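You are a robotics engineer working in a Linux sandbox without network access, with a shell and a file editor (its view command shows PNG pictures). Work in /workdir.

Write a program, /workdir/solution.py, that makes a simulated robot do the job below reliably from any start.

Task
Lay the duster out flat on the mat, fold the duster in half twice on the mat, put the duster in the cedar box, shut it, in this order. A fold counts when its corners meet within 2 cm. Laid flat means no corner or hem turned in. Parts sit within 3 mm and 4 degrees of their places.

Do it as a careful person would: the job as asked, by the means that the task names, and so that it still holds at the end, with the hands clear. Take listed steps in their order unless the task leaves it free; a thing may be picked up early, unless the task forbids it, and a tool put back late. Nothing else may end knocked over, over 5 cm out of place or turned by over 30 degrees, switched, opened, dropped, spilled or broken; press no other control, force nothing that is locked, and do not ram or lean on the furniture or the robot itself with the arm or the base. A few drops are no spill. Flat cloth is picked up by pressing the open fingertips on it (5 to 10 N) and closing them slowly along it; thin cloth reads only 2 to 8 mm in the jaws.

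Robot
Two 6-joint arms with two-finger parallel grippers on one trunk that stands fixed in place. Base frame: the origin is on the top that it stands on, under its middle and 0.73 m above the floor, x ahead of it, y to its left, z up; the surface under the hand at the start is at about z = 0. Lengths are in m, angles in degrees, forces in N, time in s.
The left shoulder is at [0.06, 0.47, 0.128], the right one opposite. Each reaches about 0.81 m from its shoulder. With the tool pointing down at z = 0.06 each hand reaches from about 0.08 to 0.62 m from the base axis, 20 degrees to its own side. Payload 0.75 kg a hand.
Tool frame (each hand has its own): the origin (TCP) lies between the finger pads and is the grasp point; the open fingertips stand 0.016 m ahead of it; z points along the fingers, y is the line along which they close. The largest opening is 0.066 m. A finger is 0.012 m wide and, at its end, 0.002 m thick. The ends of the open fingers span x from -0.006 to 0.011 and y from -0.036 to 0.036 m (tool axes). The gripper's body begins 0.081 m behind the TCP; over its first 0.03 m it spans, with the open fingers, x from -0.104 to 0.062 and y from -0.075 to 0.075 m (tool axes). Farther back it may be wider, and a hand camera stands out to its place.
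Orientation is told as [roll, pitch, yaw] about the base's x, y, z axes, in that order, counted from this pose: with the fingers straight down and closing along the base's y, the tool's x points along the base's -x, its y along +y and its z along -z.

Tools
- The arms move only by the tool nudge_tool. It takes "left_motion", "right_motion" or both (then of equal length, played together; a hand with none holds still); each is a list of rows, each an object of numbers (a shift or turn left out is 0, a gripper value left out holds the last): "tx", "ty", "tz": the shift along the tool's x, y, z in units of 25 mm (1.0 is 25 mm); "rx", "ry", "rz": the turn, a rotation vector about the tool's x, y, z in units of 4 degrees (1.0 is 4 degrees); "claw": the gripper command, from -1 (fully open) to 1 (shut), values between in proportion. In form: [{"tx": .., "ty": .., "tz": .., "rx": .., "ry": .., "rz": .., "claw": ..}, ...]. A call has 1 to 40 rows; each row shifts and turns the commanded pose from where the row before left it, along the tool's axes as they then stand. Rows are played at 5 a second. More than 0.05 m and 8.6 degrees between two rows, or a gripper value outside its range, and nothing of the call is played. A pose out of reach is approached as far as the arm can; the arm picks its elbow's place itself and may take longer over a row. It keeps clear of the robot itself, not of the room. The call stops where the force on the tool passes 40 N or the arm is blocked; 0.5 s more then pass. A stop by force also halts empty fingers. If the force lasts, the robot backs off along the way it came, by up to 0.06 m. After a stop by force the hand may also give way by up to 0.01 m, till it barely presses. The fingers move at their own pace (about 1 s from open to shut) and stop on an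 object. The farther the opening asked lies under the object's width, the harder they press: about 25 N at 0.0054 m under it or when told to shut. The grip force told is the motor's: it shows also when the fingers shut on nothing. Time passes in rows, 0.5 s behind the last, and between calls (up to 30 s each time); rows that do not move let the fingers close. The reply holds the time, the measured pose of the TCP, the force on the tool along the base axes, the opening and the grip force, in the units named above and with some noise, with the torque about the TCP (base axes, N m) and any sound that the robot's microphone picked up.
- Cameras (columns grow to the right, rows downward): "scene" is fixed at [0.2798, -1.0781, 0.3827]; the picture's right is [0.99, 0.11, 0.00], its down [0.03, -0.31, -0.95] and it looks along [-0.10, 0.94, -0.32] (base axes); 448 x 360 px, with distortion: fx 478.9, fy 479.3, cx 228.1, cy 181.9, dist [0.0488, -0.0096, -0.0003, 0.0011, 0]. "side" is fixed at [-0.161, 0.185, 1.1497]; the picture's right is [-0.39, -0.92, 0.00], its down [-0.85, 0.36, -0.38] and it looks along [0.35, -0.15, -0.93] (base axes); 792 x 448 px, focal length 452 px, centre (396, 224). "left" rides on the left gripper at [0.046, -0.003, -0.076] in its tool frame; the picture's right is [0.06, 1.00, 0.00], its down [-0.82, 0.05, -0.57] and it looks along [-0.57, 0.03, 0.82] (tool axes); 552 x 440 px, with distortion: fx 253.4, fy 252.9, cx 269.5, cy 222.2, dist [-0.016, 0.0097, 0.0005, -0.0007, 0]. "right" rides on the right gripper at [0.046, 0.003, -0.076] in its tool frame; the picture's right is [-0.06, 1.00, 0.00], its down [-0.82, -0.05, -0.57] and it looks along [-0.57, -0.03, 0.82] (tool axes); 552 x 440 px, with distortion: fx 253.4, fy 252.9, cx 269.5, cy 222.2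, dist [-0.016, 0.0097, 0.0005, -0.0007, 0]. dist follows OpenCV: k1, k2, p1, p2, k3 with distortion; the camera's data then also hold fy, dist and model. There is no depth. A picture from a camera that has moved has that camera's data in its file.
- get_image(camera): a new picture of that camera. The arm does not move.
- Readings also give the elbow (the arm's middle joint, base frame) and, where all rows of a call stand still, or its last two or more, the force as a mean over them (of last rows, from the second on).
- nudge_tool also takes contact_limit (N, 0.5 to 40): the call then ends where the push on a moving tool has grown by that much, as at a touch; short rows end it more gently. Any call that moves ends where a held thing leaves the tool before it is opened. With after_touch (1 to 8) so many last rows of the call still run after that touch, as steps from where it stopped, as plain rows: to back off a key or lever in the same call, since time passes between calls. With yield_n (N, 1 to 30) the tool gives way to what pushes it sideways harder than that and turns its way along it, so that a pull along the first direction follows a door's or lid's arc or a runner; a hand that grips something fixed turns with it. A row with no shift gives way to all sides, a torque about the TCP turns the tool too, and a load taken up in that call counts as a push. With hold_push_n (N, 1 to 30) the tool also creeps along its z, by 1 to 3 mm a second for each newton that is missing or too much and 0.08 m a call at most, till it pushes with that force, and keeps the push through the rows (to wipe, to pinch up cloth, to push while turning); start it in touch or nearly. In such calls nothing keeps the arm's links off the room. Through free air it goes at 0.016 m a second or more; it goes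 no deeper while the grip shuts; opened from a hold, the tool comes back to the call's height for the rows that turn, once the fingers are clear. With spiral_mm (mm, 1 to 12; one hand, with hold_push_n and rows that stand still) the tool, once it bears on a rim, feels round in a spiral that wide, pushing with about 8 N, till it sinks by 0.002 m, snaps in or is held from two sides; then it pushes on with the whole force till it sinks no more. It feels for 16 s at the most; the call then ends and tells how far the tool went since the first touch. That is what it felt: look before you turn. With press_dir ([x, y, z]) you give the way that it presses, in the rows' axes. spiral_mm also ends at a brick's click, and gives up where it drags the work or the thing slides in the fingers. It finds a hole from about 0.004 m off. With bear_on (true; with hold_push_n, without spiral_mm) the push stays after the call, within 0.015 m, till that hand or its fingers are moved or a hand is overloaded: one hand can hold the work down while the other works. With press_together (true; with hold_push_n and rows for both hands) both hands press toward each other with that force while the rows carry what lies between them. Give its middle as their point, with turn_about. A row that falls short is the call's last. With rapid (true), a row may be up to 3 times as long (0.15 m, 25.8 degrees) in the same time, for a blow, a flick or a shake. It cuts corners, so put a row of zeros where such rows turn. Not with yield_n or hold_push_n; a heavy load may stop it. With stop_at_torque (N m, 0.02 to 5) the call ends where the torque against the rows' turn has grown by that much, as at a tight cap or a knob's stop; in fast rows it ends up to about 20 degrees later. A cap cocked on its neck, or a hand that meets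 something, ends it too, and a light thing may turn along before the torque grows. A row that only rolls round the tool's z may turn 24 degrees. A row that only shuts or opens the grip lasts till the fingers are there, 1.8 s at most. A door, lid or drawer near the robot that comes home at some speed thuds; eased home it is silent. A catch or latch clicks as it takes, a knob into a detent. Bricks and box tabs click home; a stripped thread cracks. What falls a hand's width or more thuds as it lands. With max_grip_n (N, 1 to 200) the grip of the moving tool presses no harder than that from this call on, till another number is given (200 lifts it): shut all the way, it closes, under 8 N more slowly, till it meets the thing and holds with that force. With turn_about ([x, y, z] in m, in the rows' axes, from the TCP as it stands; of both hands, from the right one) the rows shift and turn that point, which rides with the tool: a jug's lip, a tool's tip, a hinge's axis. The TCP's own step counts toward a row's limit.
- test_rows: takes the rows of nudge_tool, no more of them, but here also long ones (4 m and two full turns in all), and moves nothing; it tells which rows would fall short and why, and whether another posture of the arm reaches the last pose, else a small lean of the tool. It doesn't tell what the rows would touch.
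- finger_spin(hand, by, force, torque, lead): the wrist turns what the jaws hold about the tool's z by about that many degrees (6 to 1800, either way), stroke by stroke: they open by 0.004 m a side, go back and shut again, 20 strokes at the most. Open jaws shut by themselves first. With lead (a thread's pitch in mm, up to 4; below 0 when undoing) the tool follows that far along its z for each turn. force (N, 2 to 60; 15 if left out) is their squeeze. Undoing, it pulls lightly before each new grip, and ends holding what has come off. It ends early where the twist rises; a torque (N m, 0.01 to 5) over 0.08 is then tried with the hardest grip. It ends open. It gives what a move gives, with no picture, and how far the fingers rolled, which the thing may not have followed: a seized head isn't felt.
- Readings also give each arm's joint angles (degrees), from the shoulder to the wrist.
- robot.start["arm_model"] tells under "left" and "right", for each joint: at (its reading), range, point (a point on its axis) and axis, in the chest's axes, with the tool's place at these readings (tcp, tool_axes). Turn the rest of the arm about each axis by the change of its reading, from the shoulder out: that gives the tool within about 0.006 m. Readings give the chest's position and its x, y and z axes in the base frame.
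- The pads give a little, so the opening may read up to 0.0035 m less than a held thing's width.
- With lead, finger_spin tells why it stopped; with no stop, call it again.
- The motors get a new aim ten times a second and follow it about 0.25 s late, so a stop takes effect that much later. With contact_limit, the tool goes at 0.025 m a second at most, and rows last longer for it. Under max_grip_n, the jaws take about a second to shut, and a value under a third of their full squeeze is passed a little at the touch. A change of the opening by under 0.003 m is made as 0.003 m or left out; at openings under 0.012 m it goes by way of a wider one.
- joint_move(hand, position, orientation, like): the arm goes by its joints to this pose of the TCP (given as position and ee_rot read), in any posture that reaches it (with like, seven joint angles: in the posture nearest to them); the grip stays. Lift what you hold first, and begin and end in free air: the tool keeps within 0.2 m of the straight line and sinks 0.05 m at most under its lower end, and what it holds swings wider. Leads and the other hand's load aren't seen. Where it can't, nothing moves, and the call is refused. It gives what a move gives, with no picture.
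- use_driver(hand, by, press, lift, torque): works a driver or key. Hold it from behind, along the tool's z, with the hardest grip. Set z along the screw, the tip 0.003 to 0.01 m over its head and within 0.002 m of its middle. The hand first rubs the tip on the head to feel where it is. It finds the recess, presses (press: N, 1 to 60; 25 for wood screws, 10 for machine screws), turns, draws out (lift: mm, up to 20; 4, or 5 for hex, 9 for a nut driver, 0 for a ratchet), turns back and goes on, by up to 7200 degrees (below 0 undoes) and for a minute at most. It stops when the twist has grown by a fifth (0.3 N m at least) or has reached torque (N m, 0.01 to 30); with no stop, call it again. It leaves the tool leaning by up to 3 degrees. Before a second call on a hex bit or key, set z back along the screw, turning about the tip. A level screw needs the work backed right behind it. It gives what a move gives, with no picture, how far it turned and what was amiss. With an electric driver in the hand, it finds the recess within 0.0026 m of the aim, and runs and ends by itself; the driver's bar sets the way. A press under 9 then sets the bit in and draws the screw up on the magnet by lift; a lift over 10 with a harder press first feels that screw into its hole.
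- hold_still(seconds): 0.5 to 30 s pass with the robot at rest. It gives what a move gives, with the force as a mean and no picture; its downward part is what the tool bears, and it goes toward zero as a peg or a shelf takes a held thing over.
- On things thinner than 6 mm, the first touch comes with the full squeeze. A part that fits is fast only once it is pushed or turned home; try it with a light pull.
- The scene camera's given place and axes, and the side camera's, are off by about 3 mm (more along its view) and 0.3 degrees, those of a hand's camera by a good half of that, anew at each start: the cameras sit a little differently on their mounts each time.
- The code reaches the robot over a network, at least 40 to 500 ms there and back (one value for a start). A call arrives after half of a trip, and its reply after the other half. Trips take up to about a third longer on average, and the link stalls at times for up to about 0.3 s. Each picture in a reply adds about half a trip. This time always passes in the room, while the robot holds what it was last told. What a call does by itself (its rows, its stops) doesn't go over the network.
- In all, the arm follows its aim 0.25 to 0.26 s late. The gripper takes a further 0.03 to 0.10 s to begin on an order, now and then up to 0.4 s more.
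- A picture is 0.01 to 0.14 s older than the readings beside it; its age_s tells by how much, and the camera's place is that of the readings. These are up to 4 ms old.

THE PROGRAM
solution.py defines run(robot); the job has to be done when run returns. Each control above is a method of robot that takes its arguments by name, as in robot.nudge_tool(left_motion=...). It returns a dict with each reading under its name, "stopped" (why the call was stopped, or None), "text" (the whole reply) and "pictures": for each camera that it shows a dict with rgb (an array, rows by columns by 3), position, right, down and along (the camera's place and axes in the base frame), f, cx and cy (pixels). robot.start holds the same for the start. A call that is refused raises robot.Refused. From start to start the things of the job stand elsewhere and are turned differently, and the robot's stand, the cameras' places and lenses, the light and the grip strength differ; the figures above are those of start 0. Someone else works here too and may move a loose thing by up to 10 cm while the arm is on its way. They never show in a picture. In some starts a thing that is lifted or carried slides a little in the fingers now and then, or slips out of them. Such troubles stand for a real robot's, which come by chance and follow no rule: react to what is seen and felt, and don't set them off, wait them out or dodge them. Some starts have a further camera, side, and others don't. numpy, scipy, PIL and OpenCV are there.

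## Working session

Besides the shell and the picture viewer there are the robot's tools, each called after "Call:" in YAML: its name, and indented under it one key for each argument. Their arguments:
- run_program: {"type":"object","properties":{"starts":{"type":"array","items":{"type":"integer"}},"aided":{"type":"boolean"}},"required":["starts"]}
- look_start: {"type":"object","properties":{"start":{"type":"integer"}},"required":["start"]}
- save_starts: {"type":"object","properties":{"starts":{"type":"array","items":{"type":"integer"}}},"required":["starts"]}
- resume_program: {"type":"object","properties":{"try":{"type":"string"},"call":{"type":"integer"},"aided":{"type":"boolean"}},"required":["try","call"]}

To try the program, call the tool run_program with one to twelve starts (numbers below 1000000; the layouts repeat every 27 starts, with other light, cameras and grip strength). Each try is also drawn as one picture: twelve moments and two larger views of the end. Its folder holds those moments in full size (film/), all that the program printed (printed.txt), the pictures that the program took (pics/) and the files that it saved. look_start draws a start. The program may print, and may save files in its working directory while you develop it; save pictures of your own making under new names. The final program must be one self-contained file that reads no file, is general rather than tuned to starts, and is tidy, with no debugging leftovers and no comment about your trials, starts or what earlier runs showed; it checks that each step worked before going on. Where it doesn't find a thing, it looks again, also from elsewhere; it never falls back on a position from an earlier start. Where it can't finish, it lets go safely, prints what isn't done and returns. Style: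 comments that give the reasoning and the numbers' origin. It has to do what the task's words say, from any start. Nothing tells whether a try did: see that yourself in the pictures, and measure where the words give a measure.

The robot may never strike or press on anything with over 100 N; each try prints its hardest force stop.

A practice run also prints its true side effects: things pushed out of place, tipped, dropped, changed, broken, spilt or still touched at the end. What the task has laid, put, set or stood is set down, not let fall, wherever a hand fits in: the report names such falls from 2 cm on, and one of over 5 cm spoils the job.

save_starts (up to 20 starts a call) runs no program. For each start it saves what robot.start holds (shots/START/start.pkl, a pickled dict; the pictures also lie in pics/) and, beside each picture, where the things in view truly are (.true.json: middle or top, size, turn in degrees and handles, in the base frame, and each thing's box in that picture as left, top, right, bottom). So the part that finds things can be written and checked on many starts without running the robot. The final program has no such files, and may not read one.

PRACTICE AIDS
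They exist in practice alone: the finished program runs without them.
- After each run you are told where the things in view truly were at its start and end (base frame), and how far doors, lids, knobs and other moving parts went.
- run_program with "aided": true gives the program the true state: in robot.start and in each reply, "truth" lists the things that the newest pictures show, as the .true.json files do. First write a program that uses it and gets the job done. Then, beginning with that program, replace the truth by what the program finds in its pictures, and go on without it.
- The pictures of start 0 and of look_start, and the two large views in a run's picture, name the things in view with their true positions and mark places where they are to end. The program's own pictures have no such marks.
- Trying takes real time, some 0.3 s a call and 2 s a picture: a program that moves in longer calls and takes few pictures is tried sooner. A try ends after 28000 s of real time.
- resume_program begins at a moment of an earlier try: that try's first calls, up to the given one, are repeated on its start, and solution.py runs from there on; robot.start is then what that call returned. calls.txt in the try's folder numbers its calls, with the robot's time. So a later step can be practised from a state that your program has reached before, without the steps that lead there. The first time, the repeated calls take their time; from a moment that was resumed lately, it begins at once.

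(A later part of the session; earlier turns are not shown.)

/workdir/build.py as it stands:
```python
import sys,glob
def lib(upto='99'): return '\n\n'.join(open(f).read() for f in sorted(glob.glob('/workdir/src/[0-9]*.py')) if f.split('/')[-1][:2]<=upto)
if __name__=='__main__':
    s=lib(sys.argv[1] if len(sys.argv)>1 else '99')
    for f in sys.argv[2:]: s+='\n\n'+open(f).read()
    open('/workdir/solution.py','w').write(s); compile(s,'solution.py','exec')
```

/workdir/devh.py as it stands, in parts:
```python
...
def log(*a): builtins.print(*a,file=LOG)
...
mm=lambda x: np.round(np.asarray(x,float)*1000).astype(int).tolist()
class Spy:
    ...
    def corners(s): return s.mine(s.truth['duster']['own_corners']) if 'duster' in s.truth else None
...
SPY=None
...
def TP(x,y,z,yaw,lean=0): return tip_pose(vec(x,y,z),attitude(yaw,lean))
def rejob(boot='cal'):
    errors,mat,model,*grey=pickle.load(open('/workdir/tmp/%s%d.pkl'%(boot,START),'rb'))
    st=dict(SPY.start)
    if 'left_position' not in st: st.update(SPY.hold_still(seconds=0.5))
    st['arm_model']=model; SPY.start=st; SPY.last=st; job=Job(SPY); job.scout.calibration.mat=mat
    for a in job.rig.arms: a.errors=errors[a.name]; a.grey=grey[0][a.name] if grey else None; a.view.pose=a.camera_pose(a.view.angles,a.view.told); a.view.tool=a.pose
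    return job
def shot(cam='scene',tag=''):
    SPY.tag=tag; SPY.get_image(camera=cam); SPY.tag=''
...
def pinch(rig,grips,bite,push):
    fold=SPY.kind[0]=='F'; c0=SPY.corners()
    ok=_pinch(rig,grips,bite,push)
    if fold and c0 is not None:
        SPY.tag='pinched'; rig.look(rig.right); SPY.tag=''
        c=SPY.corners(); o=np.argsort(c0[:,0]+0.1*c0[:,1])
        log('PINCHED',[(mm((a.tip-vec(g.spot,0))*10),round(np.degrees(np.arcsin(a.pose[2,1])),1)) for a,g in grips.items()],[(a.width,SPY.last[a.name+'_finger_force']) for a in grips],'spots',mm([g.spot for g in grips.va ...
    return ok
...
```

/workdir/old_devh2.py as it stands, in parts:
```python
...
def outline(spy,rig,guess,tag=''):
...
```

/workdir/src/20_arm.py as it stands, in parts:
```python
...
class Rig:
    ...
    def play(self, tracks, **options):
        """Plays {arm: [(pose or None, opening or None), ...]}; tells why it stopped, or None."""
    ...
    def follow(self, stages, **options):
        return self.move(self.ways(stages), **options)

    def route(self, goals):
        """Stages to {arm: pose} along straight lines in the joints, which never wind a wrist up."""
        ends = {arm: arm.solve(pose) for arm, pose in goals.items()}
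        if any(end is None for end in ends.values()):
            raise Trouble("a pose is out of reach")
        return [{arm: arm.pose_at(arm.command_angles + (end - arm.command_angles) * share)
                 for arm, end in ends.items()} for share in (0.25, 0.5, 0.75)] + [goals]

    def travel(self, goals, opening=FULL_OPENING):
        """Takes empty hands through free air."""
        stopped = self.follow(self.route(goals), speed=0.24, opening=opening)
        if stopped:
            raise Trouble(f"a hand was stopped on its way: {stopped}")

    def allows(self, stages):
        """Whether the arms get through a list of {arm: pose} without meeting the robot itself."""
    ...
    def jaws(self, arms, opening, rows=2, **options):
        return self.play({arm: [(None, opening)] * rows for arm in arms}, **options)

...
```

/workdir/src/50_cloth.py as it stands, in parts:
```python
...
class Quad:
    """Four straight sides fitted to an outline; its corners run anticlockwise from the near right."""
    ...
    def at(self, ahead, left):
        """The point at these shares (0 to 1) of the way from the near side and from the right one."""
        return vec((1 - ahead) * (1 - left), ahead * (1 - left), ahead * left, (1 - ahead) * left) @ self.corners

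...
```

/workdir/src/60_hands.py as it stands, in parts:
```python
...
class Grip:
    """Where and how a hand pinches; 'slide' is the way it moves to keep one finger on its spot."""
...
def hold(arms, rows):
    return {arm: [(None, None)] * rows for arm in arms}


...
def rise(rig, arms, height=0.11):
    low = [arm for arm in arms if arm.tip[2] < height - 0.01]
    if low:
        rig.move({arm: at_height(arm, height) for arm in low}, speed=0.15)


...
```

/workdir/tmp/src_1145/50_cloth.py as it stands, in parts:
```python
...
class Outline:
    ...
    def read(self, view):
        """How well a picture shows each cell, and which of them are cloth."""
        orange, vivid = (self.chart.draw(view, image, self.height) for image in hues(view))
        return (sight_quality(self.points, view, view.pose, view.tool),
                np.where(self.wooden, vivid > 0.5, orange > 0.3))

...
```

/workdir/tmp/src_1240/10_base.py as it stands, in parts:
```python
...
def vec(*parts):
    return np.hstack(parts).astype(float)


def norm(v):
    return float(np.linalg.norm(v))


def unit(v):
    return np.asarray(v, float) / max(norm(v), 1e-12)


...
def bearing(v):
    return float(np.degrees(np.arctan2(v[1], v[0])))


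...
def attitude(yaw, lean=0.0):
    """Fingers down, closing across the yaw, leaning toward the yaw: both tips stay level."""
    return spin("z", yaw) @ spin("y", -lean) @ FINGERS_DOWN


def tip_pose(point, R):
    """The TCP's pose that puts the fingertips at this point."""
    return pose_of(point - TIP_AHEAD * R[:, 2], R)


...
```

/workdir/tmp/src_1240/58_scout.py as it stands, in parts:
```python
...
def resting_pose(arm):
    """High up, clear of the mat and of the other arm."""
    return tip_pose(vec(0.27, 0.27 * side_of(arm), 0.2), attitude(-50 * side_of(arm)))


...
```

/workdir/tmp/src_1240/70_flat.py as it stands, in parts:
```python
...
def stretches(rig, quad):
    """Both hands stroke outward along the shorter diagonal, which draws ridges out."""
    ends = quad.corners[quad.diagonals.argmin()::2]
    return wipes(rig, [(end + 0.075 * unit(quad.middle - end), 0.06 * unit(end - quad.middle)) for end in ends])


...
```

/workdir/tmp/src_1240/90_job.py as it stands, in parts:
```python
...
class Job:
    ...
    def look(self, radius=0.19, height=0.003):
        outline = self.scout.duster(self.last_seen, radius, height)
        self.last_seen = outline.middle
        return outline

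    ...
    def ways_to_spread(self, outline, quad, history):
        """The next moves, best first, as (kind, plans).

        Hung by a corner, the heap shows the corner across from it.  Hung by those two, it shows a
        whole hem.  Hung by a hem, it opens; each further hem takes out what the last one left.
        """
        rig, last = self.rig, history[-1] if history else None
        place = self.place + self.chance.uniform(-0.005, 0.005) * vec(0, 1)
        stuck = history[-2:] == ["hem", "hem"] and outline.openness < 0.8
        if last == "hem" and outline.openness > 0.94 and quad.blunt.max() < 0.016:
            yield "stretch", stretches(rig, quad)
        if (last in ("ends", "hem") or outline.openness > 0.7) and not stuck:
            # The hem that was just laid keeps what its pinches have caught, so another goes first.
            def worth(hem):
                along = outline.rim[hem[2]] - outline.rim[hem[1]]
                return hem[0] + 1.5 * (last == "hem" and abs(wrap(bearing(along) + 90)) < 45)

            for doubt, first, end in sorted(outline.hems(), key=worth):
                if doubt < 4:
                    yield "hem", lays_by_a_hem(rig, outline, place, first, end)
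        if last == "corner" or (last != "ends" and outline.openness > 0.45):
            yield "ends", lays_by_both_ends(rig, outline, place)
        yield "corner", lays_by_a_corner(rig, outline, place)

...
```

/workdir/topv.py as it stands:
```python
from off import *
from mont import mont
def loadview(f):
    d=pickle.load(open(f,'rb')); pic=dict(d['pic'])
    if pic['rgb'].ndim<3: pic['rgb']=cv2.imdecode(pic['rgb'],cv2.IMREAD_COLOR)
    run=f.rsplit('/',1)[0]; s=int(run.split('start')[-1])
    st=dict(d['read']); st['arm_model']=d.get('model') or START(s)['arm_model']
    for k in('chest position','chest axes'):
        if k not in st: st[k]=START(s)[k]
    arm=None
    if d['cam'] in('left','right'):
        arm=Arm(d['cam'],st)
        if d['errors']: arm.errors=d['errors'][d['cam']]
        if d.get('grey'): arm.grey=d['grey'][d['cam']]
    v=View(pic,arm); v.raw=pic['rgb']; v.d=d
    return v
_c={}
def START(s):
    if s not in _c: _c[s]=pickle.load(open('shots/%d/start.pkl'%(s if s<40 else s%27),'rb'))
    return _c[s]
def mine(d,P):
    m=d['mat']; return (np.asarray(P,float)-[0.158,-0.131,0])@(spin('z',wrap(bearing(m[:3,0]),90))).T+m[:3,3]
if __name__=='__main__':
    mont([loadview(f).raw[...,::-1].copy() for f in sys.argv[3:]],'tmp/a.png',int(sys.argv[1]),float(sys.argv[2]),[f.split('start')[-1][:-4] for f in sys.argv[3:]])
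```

```bash
cd /workdir && for r in 043 044 045 046 047 048; do echo == $r; grep -E "^(QUAD|PINCHED|HELD|GAPS|ACT)" runs/${r}_start0/log.txt | cut -c1-330; done; grep -E "^(QUAD|ACT)" runs/049_start19/log.txt | tail -9 | cut -c1-260;  grep -E "^(QUAD|ACT)" runs/049_start21/log.txt | tail -7 | cut -c1-200; ls runs/047_start0 | head -40
```

```text
== 043
GAPS 0-1 [10.0, 13.0, -2.0] 3-2 [8.0, 7.0, 1.0] 0-3 [4.0, -7.0, -2.0] 1-2 [2.0, -13.0, 1.0] top 0.03
GAPS 0-1 [6.0, 25.0, 14.0] 3-2 [-26.0, 24.0, 50.0] 0-3 [34.0, 0.0, -34.0] 1-2 [2.0, -1.0, 2.0] top 0.185
GAPS 0-1 [10.0, 27.0, 10.0] 3-2 [17.0, 25.0, 27.0] 0-3 [-5.0, 1.0, -17.0] 1-2 [2.0, -1.0, 0.0] top 0.122
GAPS 0-1 [14.0, 23.0, -1.0] 3-2 [36.0, 21.0, -2.0] 0-3 [-18.0, -0.0, -4.0] 1-2 [4.0, -2.0, -5.0] top 0.064
GAPS 0-1 [14.0, 24.0, -1.0] 3-2 [37.0, 22.0, -3.0] 0-3 [-18.0, -0.0, -4.0] 1-2 [5.0, -2.0, -6.0] top 0.05
== 044
GAPS 0-1 [10.0, 13.0, -1.0] 3-2 [-4.0, 2.0, 1.0] 0-3 [14.0, -2.0, -1.0] 1-2 [0.0, -13.0, 1.0] top 0.025
GAPS 0-1 [28.0, 3.0, 4.0] 3-2 [-3.0, 8.0, 5.0] 0-3 [23.0, -9.0, 2.0] 1-2 [-8.0, -4.0, 3.0] top 0.223
GAPS 0-1 [22.0, 3.0, 0.0] 3-2 [3.0, 2.0, 2.0] 0-3 [18.0, -12.0, -2.0] 1-2 [-1.0, -13.0, 0.0] top 0.022
GAPS 0-1 [27.0, -14.0, 3.0] 3-2 [-1.0, 5.0, 4.0] 0-3 [29.0, -29.0, 0.0] 1-2 [1.0, -10.0, 1.0] top 0.222
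GAPS 0-1 [27.0, -1.0, -1.0] 3-2 [1.0, 1.0, 3.0] 0-3 [23.0, -17.0, -3.0] 1-2 [-3.0, -15.0, 1.0] top 0.02
GAPS 0-1 [23.0, -13.0, 2.0] 3-2 [-6.0, 9.0, 5.0] 0-3 [15.0, -35.0, 7.0] 1-2 [-14.0, -13.0, 10.0] top 0.23
GAPS 0-1 [19.0, -2.0, -2.0] 3-2 [0.0, 0.0, 2.0] 0-3 [13.0, -24.0, -2.0] 1-2 [-6.0, -22.0, 2.0] top 0.021
== 045
== 046
== 047
QUAD 1 start t209 #17 open 1.02 mid [222, -137] sides [272, 277, 261, 272] diag [383, 382] blunt [4, 2, 6, 2] stray 5 true sides [272, 271, 268, 269] diag [384, 380] open 0.99 top 0.01
ACT F1 True [23, 23] t236 #28
QUAD 2 F1 t246 #37 open 0.52 mid [208, -101] sides [275, 136, 276, 133] diag [308, 305] blunt [9, 4, 0, 9] stray 6 true sides [20, 272, 21, 268] diag [279, 263] open 0.51 top 0.018
ACT F2 True [29, 39] t271 #49
QUAD 3 F2 t280 #55 open 0.27 mid [248, -99] sides [139, 146, 126, 151] diag [196, 202] blunt [10, 10, 3, 4] stray 7 true sides [33, 20, 16, 8] diag [24, 26] open 0.26 top 0.034
== 048
QUAD 1 start t208 #17 open 1.01 mid [222, -137] sides [272, 275, 261, 269] diag [381, 381] blunt [4, 4, 9, 1] stray 6 true sides [272, 271, 268, 269] diag [384, 380] open 0.99 top 0.01
PINCHED [([12, -5, 26], 0.3), ([9, 3, 5], -0.1)] spots [[226, -23], [226, -252]] corners [[88, -269], [91, 2], [360, -273], [359, -4]] moved [[21, -2], [19, 1], [-17, -2], [-15, -1]]
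HELD [[104, -226, 151], [328, -232, 156]] [[356, -229, 36], [348, -242, 34], [76, -244, 38], [87, -228, 29]]
HELD [[101, -47, 4], [329, -53, 13]] [[354, -163, 1], [348, -173, 4], [76, -166, 16], [81, -165, 6]]
ACT F1 True [26, 23] t234 #32
QUAD 2 F1 t246 #41 open 0.52 mid [216, -107] sides [268, 139, 278, 133] diag [306, 304] blunt [5, 3, 2, 2] stray 6 true sides [12, 267, 5, 268] diag [273, 262] open 0.51 top 0.016
PINCHED [([13, -42, 90], -0.4), ([21, 17, 72], -0.1)] spots [[212, -65], [214, -157]] corners [[82, -175], [87, -175], [349, -173], [355, -163]] moved [[16, -3], [7, 6], [-17, 5], [-9, 10]]
HELD [[132, -70, 146], [131, -160, 153]] [[152, -124, 1], [143, -169, 30], [111, -171, 29], [142, -117, 1]]
HELD [[301, -69, 19], [301, -160, 13]] [[162, -132, 1], [188, -163, 1], [180, -174, 5], [161, -128, 1]]
ACT F2 True [42, 23] t275 #59
QUAD 3 F2 t282 #65 open 0.30 mid [245, -101] sides [163, 138, 136, 158] diag [208, 211] blunt [25, 5, 1, 1] stray 20 true sides [40, 14, 50, 4] diag [46, 44] open 0.29 top 0.027
ACT beak True 0.0044 [-20, -14, 11] t297 #74
QUAD 4 box t313 #80 open 0.28 mid [292, 212] sides [145, 145, 139, 133] diag [206, 191] blunt [13, 2, 6, 1] stray 13 true sides [10, 21, 24, 18] diag [20, 28] open 0.29 top 0.053
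ACT knob False 0.0497 t323 #87
ACT knob False 0.0497 t340 #99
ACT knob False 0.0497 t356 #111
ACT knob False 0.0497 t374 #123
ACT knob False 0.0497 t390 #135
ACT knob False 0.0497 t408 #147
QUAD 8 hem t308 #179 open 1.01 mid [225, -155] sides [274, 270, 267, 270] diag [385, 379] blunt [3, 6, 5, 1] stray 4 true sides [271, 272, 267, 271] diag [383, 382] open 0.98 top 0.009
ACT slide t320 #185
QUAD 9 slide t330 #194 open 1.02 mid [193, -156] sides [274, 269, 272, 270] diag [388, 380] blunt [4, 3, 5, 1] stray 6 true sides [274, 268, 272, 270] diag [384, 383] open 0.99 top 0.01
ACT slide t341 #202
QUAD 10 slide t350 #211 open 1.03 mid [189, -156] sides [273, 270, 269, 272] diag [389, 379] blunt [4, 4, 4, 2] stray 6 true sides [272, 272, 272, 271] diag [384, 384] open 0.99 top 0.01
ACT F1 True [20, 24] t383 #227
QUAD 11 F1 t394 #236 open 0.52 mid [200, -113] sides [272, 142, 278, 126] diag [310, 302] blunt [2, 3, 2, 3] stray 7 true sides [9, 273, 7, 272] diag [271, 274] open 0.49 top 0.017
ACT F2 True [32, 20] t422 #254
QUAD 12 F2 t429 #260 open 0.31 mid [235, -92] sides [154, 147, 160, 194] diag [206, 253] blunt [21, 5, 8, 41] stray 31 true sides [71, 17, 112, 70] diag [87, 105] open 0.29 top 0.04
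QUAD 5 hem t212 #124 open 1.02 mid [299, -122] sides [267, 270, 268, 277] diag [386, 380] blunt [4, 3, 9, 5] stray 9 true sides [277, 275, 266, 259] diag [383, 379] open 0.99 top 0.012
ACT slide t226 #130
QUAD 6 slide t235 #139 open 1.03 mid [224, -121] sides [271, 272, 273, 273] diag [384, 387] blunt [3, 2, 9, 6] stray 6 true sides [276, 273, 273, 266] diag [387, 383] open 1.0 top 0.01
ACT slide t246 #149
QUAD 7 slide t255 #158 open 1.03 mid [220, -120] sides [272, 270, 276, 275] diag [385, 387] blunt [3, 1, 8, 6] stray 6 true sides [277, 276, 273, 265] diag [388, 384] open 1.0 top 0.01
ACT slide t265 #164
QUAD 8 slide t275 #173 open 1.03 mid [220, -120] sides [272, 270, 273, 274] diag [383, 387] blunt [2, 1, 6, 6] stray 4 true sides [277, 275, 273, 266] diag [388, 384] open 1.0 top 0.01
calls.txt
film
film.png
log.txt
look001.pkl
look002.pkl
look003.pkl
look004.pkl
look005.pkl
look006.pkl
look007.pkl
look008.pkl
look009.pkl
out001.pkl
out002.pkl
out003.pkl
pics
printed.txt
solution.py
```

```bash
cd /workdir && python3 - <<'EOF'
import re
s=open('src/90_job.py').read()
s=s.replace('''        if last == "hem" and outline.openness > 0.94 and quad.blunt.max() < 0.016:
            yield "stretch", stretches(rig, quad)
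''','')
open('src/90_job.py','w').write(s)
EOF
cat > exp.py <<'EOF'
def gaps():
    c=SPY.corners(); return mm([norm(c[i]-c[j]) for i,j in ((0,1),(1,2),(2,3),(3,0),(0,2),(1,3))])
def state(tag):
    shot('scene',tag); log('STATE',tag,gaps(),mm(SPY.corners()),[a.width for a in SPY.job.rig.arms])
def main():
    job=rejob(); rig=job.rig; job.last_seen=job.place; L,R=rig.left,rig.right
    strip=Quad(job.look(0.17,0.005)); SPY.kind='X'
    hems, crease = strip.at(0.5, 0), strip.at(0.5, 1)
    along = unit(crease - hems); b=bearing(along)+180
    g=Grip(crease-0.022*along,attitude(b,25))
    ok=pinch(rig,{L:g},0.05,7); state('pinched')
    p=g.spot
    def P(xy,z,lean): return tip_pose(vec(xy,z),attitude(b,lean))
    # the packet turns about its open corner's place
    rig.follow([{L:P(p,0.04,22)},{L:P(p-0.01*along,0.08,12)}],speed=0.08); state('low')
    rig.follow([{L:P(p-0.03*along,0.12,-3)}],speed=0.08); state('mid')
    rig.follow([{L:P(p-0.06*along,0.16,-15)},{L:P(p-0.06*along,0.2,-20)}],speed=0.08); state('top')
    s=vec(0.13,p[1]-0.03)
    rig.follow([{L:P(s,0.2,-20)}],speed=0.1); rig.play(hold([L],3))
    rig.travel({R:TP(0.36,-0.2,0.08,150,30)}) if rig.allows(rig.route({R:TP(0.36,-0.2,0.08,150,30)})) else None
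    SPY.tag='face'; rig.look(R); rig.travel({R:resting_pose(R)}); state('top2')
    way=[(0.0,0.175),(0.03,0.15),(0.08,0.11),(0.13,0.07),(0.17,0.035),(0.19,0.012)]
    rig.follow([{L:P(s+vec(x,0),z,-20)} for x,z in way],speed=0.12); state('laid')
    rig.jaws([L],0.03,rows=4); rise(rig,[L])
    Quad(job.look(0.17,0.005)); log('GAPS',gaps())
EOF
python3 build.py 99 devh.py exp.py; cat scv.py
```

```text
# scv.py cols scale half files... : crops of scene pictures round the duster
from topv import *
cols,scale,half=int(sys.argv[1]),float(sys.argv[2]),int(sys.argv[3]); ims=[];labs=[]
for f in sys.argv[4:]:
    v=loadview(f)
    if v.d['cam']!='scene': continue
    t=v.d['truth'].get('duster'); c=v.project(vec(t['centre'] if t else (0.21,-0.14,0.03))).astype(int)
    im=np.pad(v.raw[...,::-1],((200,200),(200,200),(0,0))); c=c+200
    ims.append(cv2.resize(im[c[1]-half:c[1]+half*2//3,c[0]-half:c[0]+half],None,fx=scale,fy=scale,interpolation=cv2.INTER_CUBIC)); labs.append(f.split('start')[-1][:-4]+v.d['tag'])
mont(ims,'tmp/a.png',cols,1,labs)
```

Call:
resume_program:
  try: "049_start19"
  call: 236
  aided: true

```text
start 19: the program ran to its end; ended at 445 s after 35 calls; force stops 0; side effects: none; picture: runs/055_start19/film.png
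truly, at the start (base frame, m): duster middle [0.322, -0.495, 0.016], its own corners [[0.39, -0.594, 0.019], [0.312, -0.576, 0.017], [0.273, -0.39, 0.001], [0.407, -0.506, 0.023]], 32% lying open; mat top [0.158, -0.131, 0.0], turned 90.0 degrees; duster box top [0.288, 0.204, 0.017], turned -180.0 degrees; cedar lid middle [0.04, 0.24, 0.027], turned 86.0 degrees; cedar box middle [0.288, 0.204, 0.035], turned -90.0 degrees; cedar box job board middle [0.183, 0.204, 0.006], turned -90.0 degrees
truly, at the end (base frame, m): duster middle [0.225, -0.076, 0.012], its own corners [[0.292, -0.054, 0.001], [0.293, -0.069, 0.001], [0.123, -0.135, 0.001], [0.122, -0.127, 0.001]], 30% lying open; mat top [0.158, -0.131, 0.0], turned 90.0 degrees; duster box top [0.288, 0.204, 0.017], turned -180.0 degrees; cedar lid middle [0.04, 0.24, 0.027], turned 86.0 degrees; cedar box middle [0.288, 0.204, 0.035], turned -90.0 degrees; cedar box job board middle [0.183, 0.204, 0.006], turned -90.0 degrees
```

```bash
cd /workdir; grep -E "^(STATE|QUAD|GAPS|CRASH)|look" runs/055_start19/log.txt | cut -c1-250; python3 scv.py 4 2.2 90 runs/055_start19/look*.pkl
```

```text
 #1 look 1 left 
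 #2 look 2 right 
 #5 look 3 right 
QUAD 1 start t399 #5 open 0.51 mid [199, -112] sides [272, 141, 279, 125] diag [311, 301] blunt [3, 3, 4, 4] dock [35, 37, 45, 107] stray 7 true sides [9, 273, 7, 272] diag [271, 274] open 0.49 top 0.017
 #17 look 4 scene pinched
STATE pinched [6, 267, 6, 264, 263, 268] [[333, -146, 1], [337, -151, 2], [70, -160, 2], [69, -154, 1]] [0.0032, 0.05]
 #19 look 5 scene low
STATE low [5, 240, 7, 236, 236, 240] [[319, -77, 1], [323, -78, 3], [94, -146, 1], [92, -139, 1]] [0.0024, 0.05]
 #21 look 6 scene mid
STATE mid [14, 192, 7, 194, 196, 190] [[291, -56, 1], [292, -70, 1], [113, -137, 2], [112, -130, 1]] [0.0024, 0.05]
 #23 look 7 scene top
STATE top [15, 184, 7, 187, 189, 183] [[286, -54, 1], [287, -69, 1], [116, -136, 2], [115, -129, 1]] [0.0024, 0.05]
 #26 look 8 right face
 #28 look 9 scene top2
STATE top2 [14, 181, 7, 185, 186, 181] [[285, -54, 1], [286, -68, 1], [118, -135, 2], [116, -128, 1]] [0.0024, 0.066]
 #30 look 10 scene laid
STATE laid [15, 181, 7, 185, 187, 181] [[285, -53, 1], [286, -68, 1], [118, -135, 2], [116, -128, 1]] [0.0024, 0.066]
 #35 look 11 right 
QUAD 2 X t444 #35 open 0.32 mid [208, -68] sides [124, 198, 178, 172] diag [257, 216] blunt [6, 4, 54, 39] dock [58, 49, 9, 22] stray 42 true sides [15, 182, 8, 185] diag [187, 181] open 0.3 top 0.051
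GAPS [15, 182, 8, 185, 187, 181]
```

View /workdir/tmp/a.png

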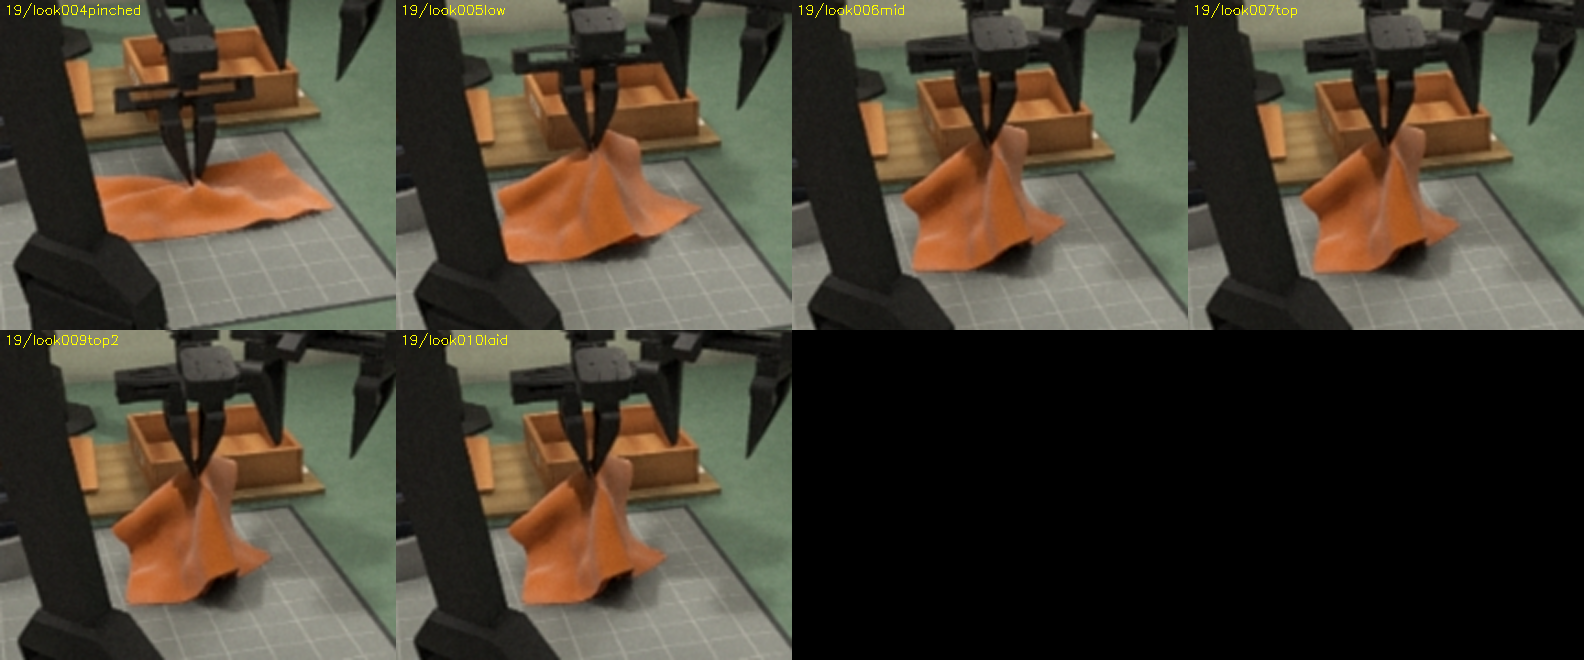

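```bash
cd /workdir && grep -E "^ #(1[6-9]|2[0-9]) " runs/055_start19/log.txt | cut -c1-330
```

```text
 #16 t424.7 l 13 [0.2072, -0.0721, 0.0229] [1.6, -28.2, -91.5] F [-0.24, 2.33, 9.95] w 0.0032 12.5   
 #17 look 4 scene pinched
 #18 t427.2 l 8 [0.205, -0.0797, 0.0975] [1.4, -14.2, -91.5] F [-4.4, 14.7, -2.4] w 0.0024 8.6   
 #19 look 5 scene low
 #20 t429.1 l 5 [0.2033, -0.0985, 0.1224] [1.2, -3.6, -91.8] F [-1.1, 7.4, -1.5] w 0.0024 8.6   ['left hand out of reach, approached as far as the arm can: row 4 (row 4: the arm is stretched; short by 0.01 m and 3.0 degrees)']
 #21 look 6 scene mid
 #22 t430.4 l 9 [0.2033, -0.0979, 0.1247] [1.2, -3.6, -91.8] F [-1.9, 11.3, -2.2] w 0.0024 9.3   ['left hand out of reach, approached as far as the arm can: row 1 (row 1: the arm is stretched; short by 0.007 m and 1.0 degrees)']
 #23 look 7 scene top
 #24 t431.7 l 8 [0.2023, -0.0969, 0.1264] [1.2, -3.2, -91.8] F [-1.5, 9.1, -0.7] w 0.0024 8.9   ['left hand out of reach, approached as far as the arm can: row 1 (row 1: the arm is stretched; short by 0.006 m and 1.0 degrees)']
 #25 t433.2 l 3 [0.2022, -0.0969, 0.1264] [1.2, -3.2, -91.8] F [-1.5, 7.73, 0.07] w 0.0024 9.5   
 #26 look 8 right face
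 #27 t434.8 r 2 [0.2749, -0.2668, 0.2158] [-0.4, -1.1, 46.6] F [1.47, 1.67, 0.81] w 0.066 0.0   
 #28 look 9 scene top2
 #29 t436.2 l 16 [0.2017, -0.0963, 0.1261] [1.3, -3.0, -91.8] F [-0.8, 3.8, 0.5] w 0.0024 8.8   ['left hand out of reach, approached as far as the arm can: row 1 (row 1: the arm is stretched; short by 0.01 m and 2.0 degrees)']
```

```bash
cd /workdir && cat > exp.py <<'EOF'
def gaps():
    c=SPY.corners(); return mm([norm(c[i]-c[j]) for i,j in ((0,1),(1,2),(2,3),(3,0),(0,2),(1,3))])
def state(tag):
    shot('scene',tag); log('STATE',tag,gaps(),mm(SPY.corners()),[a.width for a in SPY.job.rig.arms])
def main():
    job=rejob(); rig=job.rig; job.last_seen=job.place; L,R=rig.left,rig.right
    strip=Quad(job.look(0.17,0.005)); SPY.kind='X'
    hems, crease = strip.at(0.5, 0), strip.at(0.5, 1)
    along = unit(crease - hems); b=bearing(along)
    g=Grip(crease-0.022*along,attitude(b,-15))
    ok=pinch(rig,{R:g},0.05,7); state('pinched')
    p=g.spot
    def P(xy,z,lean): return tip_pose(vec(xy,z),attitude(b,lean))
    rig.follow([{R:P(p,0.04,-12)},{R:P(p-0.01*along,0.08,-2)},{R:P(p-0.03*along,0.12,13)}],speed=0.08); state('mid')
    rig.follow([{R:P(p-0.05*along,0.16,25)}],speed=0.08); state('high')
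    rig.follow([{R:P(p-0.05*along,0.2,30)}],speed=0.08); state('top')
    s=vec(0.13,p[1]-0.03)
    rig.follow([{R:P(s,0.2,30)}],speed=0.1); rig.play(hold([R],3)); state('top2')
    way=[(0.0,0.175),(0.03,0.15),(0.08,0.11),(0.13,0.07),(0.17,0.035),(0.19,0.012)]
    rig.follow([{R:P(s+vec(x,0),z,30)} for x,z in way[:3]],speed=0.12); state('half')
    rig.follow([{R:P(s+vec(x,0),z,30)} for x,z in way[3:]],speed=0.12); state('laid')
    rig.jaws([R],0.03,rows=4); rise(rig,[R])
    Quad(job.look(0.17,0.005)); state('end')
EOF
python3 build.py 99 devh.py exp.py
```

```text
(no output)
```

Call:
resume_program:
  try: "049_start19"
  call: 236
  aided: true

```text
start 19: the program ran to its end; ended at 443 s after 32 calls; force stops 0; side effects: none; picture: runs/056_start19/film.png
truly, at the start (base frame, m): duster middle [0.322, -0.495, 0.016], its own corners [[0.39, -0.594, 0.019], [0.312, -0.576, 0.017], [0.273, -0.39, 0.001], [0.407, -0.506, 0.023]], 32% lying open; mat top [0.158, -0.131, 0.0], turned 90.0 degrees; duster box top [0.288, 0.204, 0.017], turned -180.0 degrees; cedar lid middle [0.04, 0.24, 0.027], turned 86.0 degrees; cedar box middle [0.288, 0.204, 0.035], turned -90.0 degrees; cedar box job board middle [0.183, 0.204, 0.006], turned -90.0 degrees
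truly, at the end (base frame, m): duster middle [0.265, -0.094, 0.011], its own corners [[0.186, -0.054, 0.001], [0.197, -0.06, 0.001], [0.167, -0.105, 0.014], [0.19, -0.052, 0.003]], 28% lying open; mat top [0.158, -0.131, 0.0], turned 90.0 degrees; duster box top [0.288, 0.204, 0.017], turned -180.0 degrees; cedar lid middle [0.04, 0.24, 0.027], turned 86.0 degrees; cedar box middle [0.288, 0.204, 0.035], turned -90.0 degrees; cedar box job board middle [0.183, 0.204, 0.006], turned -90.0 degrees
```

```bash
cd /workdir; grep -E "^(STATE|QUAD|GAPS|CRASH)|short" runs/056_start19/log.txt | cut -c1-250; python3 scv.py 4 2.2 90 runs/056_start19/look*.pkl
```

```text
QUAD 1 start t399 #5 open 0.51 mid [199, -112] sides [272, 141, 279, 125] diag [310, 301] blunt [2, 4, 2, 4] dock [31, 36, 49, 85] stray 7 true sides [9, 273, 7, 272] diag [271, 274] open 0.49 top 0.017
STATE pinched [7, 270, 7, 267, 267, 270] [[333, -153, 1], [336, -159, 2], [66, -157, 2], [66, -150, 1]] [0.05, 0.0044]
STATE mid [7, 163, 8, 155, 157, 160] [[274, -87, 1], [280, -90, 3], [123, -129, 2], [124, -121, 1]] [0.05, 0.004]
STATE high [4, 41, 31, 31, 44, 31] [[210, -84, 2], [210, -88, 2], [183, -118, 1], [179, -87, 3]] [0.05, 0.004]
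STATE top [3, 39, 24, 36, 40, 37] [[209, -79, 39], [210, -82, 39], [182, -107, 32], [173, -85, 39]] [0.05, 0.004]
STATE top2 [3, 39, 24, 35, 40, 36] [[144, -56, 44], [145, -59, 44], [115, -84, 37], [109, -62, 45]] [0.05, 0.004]
STATE half [10, 72, 39, 32, 68, 40] [[182, -45, 1], [191, -50, 1], [130, -90, 1], [152, -57, 1]] [0.05, 0.004]
STATE laid [13, 52, 54, 5, 53, 11] [[180, -54, 1], [192, -60, 1], [166, -103, 15], [184, -53, 4]] [0.05, 0.004]
QUAD 2 X t442 #31 open 0.29 mid [263, -84] sides [138, 122, 188, 157] diag [195, 230] blunt [3, 2, 5, 42] dock [27, 9, 43, 7] stray 32 true sides [13, 54, 58, 4] diag [54, 11] open 0.28 top 0.048
STATE end [13, 56, 59, 5, 56, 11] [[179, -53, 1], [190, -59, 1], [160, -104, 14], [183, -51, 3]] [0.05, 0.066]
```

View /workdir/tmp/a.png

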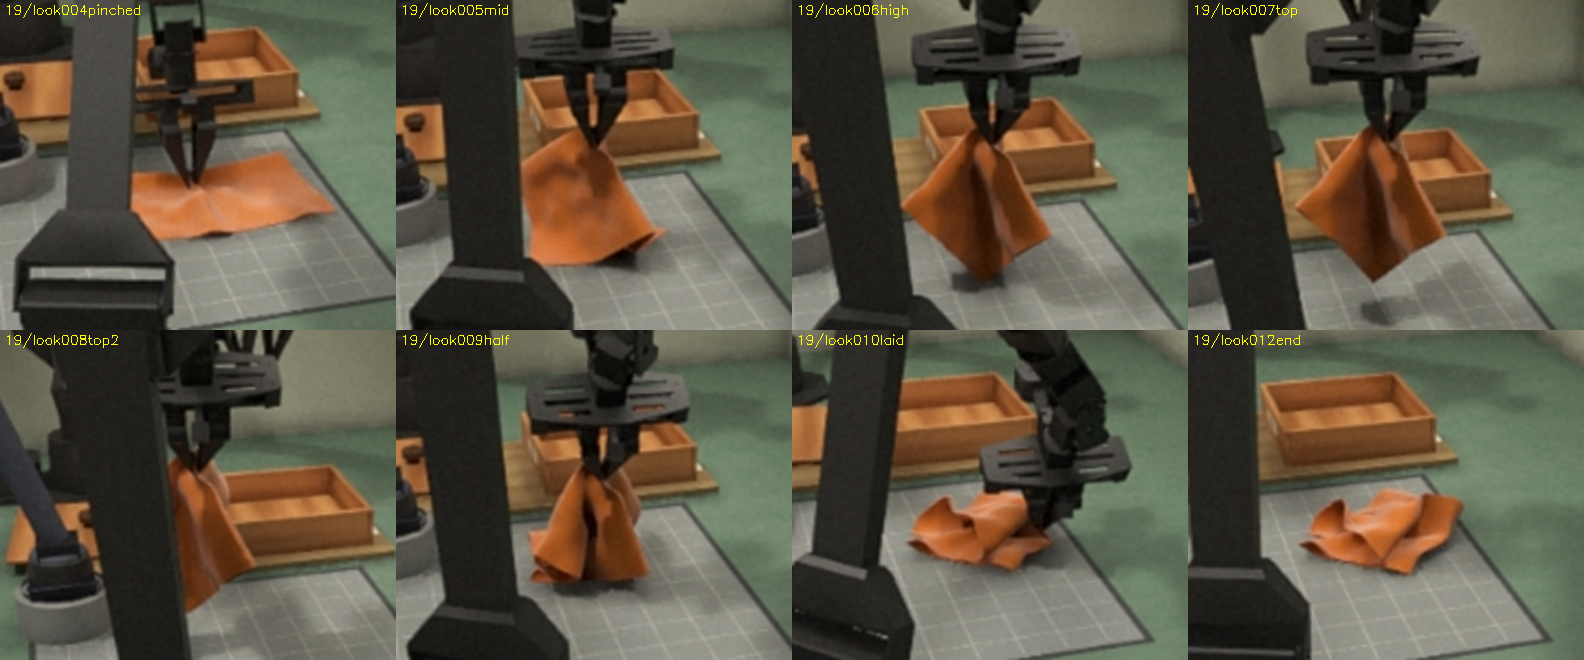

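```bash
cd /workdir && for r in 050 051 052 053 054; do echo == $r; grep -E "^(QUAD|PINCHED|HELD|GAPS)" runs/${r}_start19/log.txt | cut -c1-260; done; echo; grep -E "^(QUAD|PINCHED|HELD)" runs/049_start17/log.txt | tail -10 | cut -c1-260; echo; ls runs | head -40 | tr '\n' ' '; grep -v "^ #" runs/028_start0/log.txt | cut -c1-220 | tail -30
```

```text
== 050
QUAD 1 start t399 #5 open 0.51 mid [199, -112] sides [272, 141, 279, 126] diag [311, 301] blunt [3, 3, 2, 4] stray 7 true sides [9, 273, 7, 272] diag [271, 274] open 0.49 top 0.017
QUAD 2 start t572 #94 open 0.49 mid [203, -117] sides [264, 114, 281, 141] diag [307, 293] blunt [10, 2, 3, 5] stray 23 true sides [23, 244, 29, 247] diag [235, 258] open 0.48 top 0.023
== 051
QUAD 1 start t399 #5 open 0.51 mid [199, -112] sides [272, 141, 279, 126] diag [311, 301] blunt [3, 5, 4, 5] stray 7 true sides [9, 273, 7, 272] diag [271, 274] open 0.49 top 0.017
PINCHED [([6, -72, 85], 0.2), ([1, 36, 79], -0.7)] spots [[199, -72], [197, -148]] corners [[62, -171], [63, -178], [334, -171], [336, -180]] moved [[10, 13], [14, 8], [-14, 7], [-18, 12]]
HELD [[126, -77, 147], [126, -152, 152]] [0.0028, 0.002] [[156, -151, 1], [134, -175, 25], [123, -168, 23], [95, -56, 1]]
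HELD [[295, -81, 21], [300, -155, 11]] [0.0028, 0.002] [[155, -149, 1], [186, -169, 1], [181, -183, 1], [136, -57, 2]]
QUAD 2 F2 t441 #32 open 0.34 mid [233, -102] sides [147, 135, 190, 194] diag [200, 263] blunt [12, 1, 4, 46] stray 24 true sides [37, 15, 133, 95] diag [41, 124] open 0.33 top 0.029
GAPS [37, 15, 133, 95, 41, 124]
== 052
QUAD 1 start t399 #5 open 0.51 mid [199, -112] sides [272, 140, 279, 126] diag [311, 300] blunt [3, 3, 2, 4] stray 7 true sides [9, 273, 7, 272] diag [271, 274] open 0.49 top 0.017
PINCHED [([-9, -24, 99], -0.3), ([25, 196, 17], 3.7)] spots [[201, -69], [197, -172]] corners [[62, -171], [63, -178], [334, -171], [336, -180]] moved [[5, 13], [11, 8], [-2, 14], [-8, 15]]
HELD [[126, -72, 149], [125, -154, 153]] [0.0032, 0.002] [[184, -102, 1], [127, -177, 55], [89, -178, 51], [78, -63, 1]]
HELD [[296, -74, 18], [296, -154, 12]] [0.0032, 0.002] [[189, -116, 3], [227, -178, 2], [179, -161, 1], [144, -79, 1]]
QUAD 2 F2 t433 #26 open 0.30 mid [237, -92] sides [149, 136, 182, 182] diag [188, 263] blunt [6, 7, 7, 61] stray 32 true sides [77, 52, 91, 52] diag [49, 128] open 0.29 top 0.038
GAPS [77, 52, 91, 52, 49, 128]
== 053
QUAD 1 start t399 #5 open 0.51 mid [199, -112] sides [272, 141, 279, 126] diag [311, 301] blunt [3, 4, 3, 4] stray 7 true sides [9, 273, 7, 272] diag [271, 274] open 0.49 top 0.017
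== 054
QUAD 1 start t399 #5 open 0.51 mid [199, -112] sides [271, 141, 279, 125] diag [311, 300] blunt [3, 3, 3, 4] stray 7 true sides [9, 273, 7, 272] diag [271, 274] open 0.49 top 0.017
PINCHED [([15, -49, 79], 0.5), ([25, 19, 75], -0.1)] [(0.0032, 27.0), (0.0108, 30.3)] spots [[201, -69], [198, -158]] corners [[62, -171], [63, -178], [334, -171], [336, -180]] moved [[26, 17], [30, 11], [-15, 10], [-16, 14]]
HELD [[126, -69, 147], [126, -159, 154]] [0.0032, 0.0108] [[149, -102, 1], [145, -151, 27], [124, -168, 46], [121, -79, 1]]
HELD [[298, -69, 14], [295, -156, 12]] [0.0032, 0.0108] [[167, -109, 1], [204, -152, 1], [197, -173, 1], [151, -87, 2]]
QUAD 2 F2 t439 #27 open 0.32 mid [240, -98] sides [206, 132, 141, 184] diag [247, 215] blunt [72, 1, 9, 11] stray 46 true sides [59, 23, 98, 26] diag [73, 85] open 0.31 top 0.037
GAPS [59, 23, 98, 26, 73, 85]

QUAD 9 hem t330 #202 open 1.02 mid [219, -144] sides [274, 270, 271, 270] diag [377, 390] blunt [2, 6, 6, 1] stray 4 true sides [270, 274, 257, 262] diag [392, 359] open 0.98 top 0.017
PINCHED [([50, 14, 24], -0.0), ([26, -12, 12], -0.2)] spots [[220, -31], [221, -257]] corners [[80, -274], [79, -4], [354, -283], [340, -26]] moved [[22, -6], [11, -3], [-19, 3], [-30, 4]]
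HELD [[109, -227, 156], [331, -230, 153]] [[77, -225, 43], [350, -244, 32], [348, -238, 32], [103, -194, 70]]
HELD [[108, -48, 4], [330, -50, 10]] [[75, -150, 4], [344, -172, 5], [340, -165, 3], [128, -85, 1]]
QUAD 10 F1 t365 #224 open 0.47 mid [216, -101] sides [262, 130, 272, 119] diag [297, 292] blunt [3, 3, 6, 6] stray 8 true sides [259, 9, 227, 90] diag [256, 232] open 0.46 top 0.021
PINCHED [([-26, -50, 94], 0.4), ([3, 18, 79], -0.3)] spots [[219, -58], [212, -133]] corners [[81, -161], [127, -84], [337, -168], [340, -176]] moved [[9, 6], [2, 2], [0, 13], [-20, 1]]
HELD [[135, -74, 147], [136, -151, 152]] [[125, -186, 29], [149, -173, 28], [146, -156, 9], [141, -129, 26]]
HELD [[304, -78, 20], [307, -152, 14]] [[187, -184, 4], [197, -159, 1], [182, -143, 1], [201, -117, 7]]
QUAD 11 F2 t405 #247 open 0.27 mid [256, -111] sides [142, 129, 133, 159] diag [196, 201] blunt [6, 2, 10, 6] stray 8 true sides [27, 22, 32, 68] diag [41, 42] open 0.26 top 0.04
QUAD 12 box t435 #263 open 0.27 mid [287, 211] sides [140, 130, 128, 160] diag [199, 196] blunt [12, 2, 5, 5] stray 8 true sides [21, 30, 26, 44] diag [19, 56] open 0.27 top 0.049

003_start0 004_start0 005_start0 005_start1 005_start10 005_start11 005_start2 005_start3 005_start4 005_start5 005_start6 005_start7 005_start8 005_start9 006_start1 006_start2 006_start3 006_start4 007_start0 007_start1 007_start2 007_start3 007_start4 007_start5 008_start0 009_start0 010_start0 011_start0 012_start0 013_start0 014_start0 015_start0 016_start0 017_start0 018_start0 019_start0 020_start0 021_start0 022_start0 023_start0 PRESS [([1.5, 0.8, 2.8], 4.8, -0.1), ([2.0, -0.2, 2.2], 4.2, -0.4)]
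PRESS [([1.5, 0.8, 2.7], 5.7, -0.1), ([2.1, -0.1, 2.1], 4.6, -0.5)]
CLOSE [([228.0, -22.3, 2.6], 9.15, 0.0026, 0.1), ([225.4, -249.2, 1.0], 7.17, 0.0023, -0.2)]
GAPS 0-1 [2.0, 5.0, 9.0] 3-2 [7.0, 9.0, 0.0] 0-3 [270.0, 7.0, 9.0] 1-2 [275.0, 11.0, 0.0] top 0.018
PRESS [([1.4, -1.4, 9.5], 2.7, -0.0), ([-0.3, 1.4, 7.5], 0.3, 0.3)]
PRESS [([1.3, -1.6, 9.5], 4.3, -0.1), ([0.1, 2.1, 6.8], 3.3, 0.1)]
PRESS [([1.3, -1.6, 9.4], 4.8, -0.1), ([0.5, 2.7, 6.8], 5.8, -0.0)]
CLOSE [([220.0, -77.9, 9.7], 7.43, 0.0042, 0.1), ([224.6, -162.7, 6.7], 11.91, 0.0039, -0.2)]
GAPS 0-1 [10.0, 13.0, -1.0] 3-2 [-4.0, 2.0, 1.0] 0-3 [14.0, -2.0, -1.0] 1-2 [0.0, -13.0, 1.0] top 0.025
```

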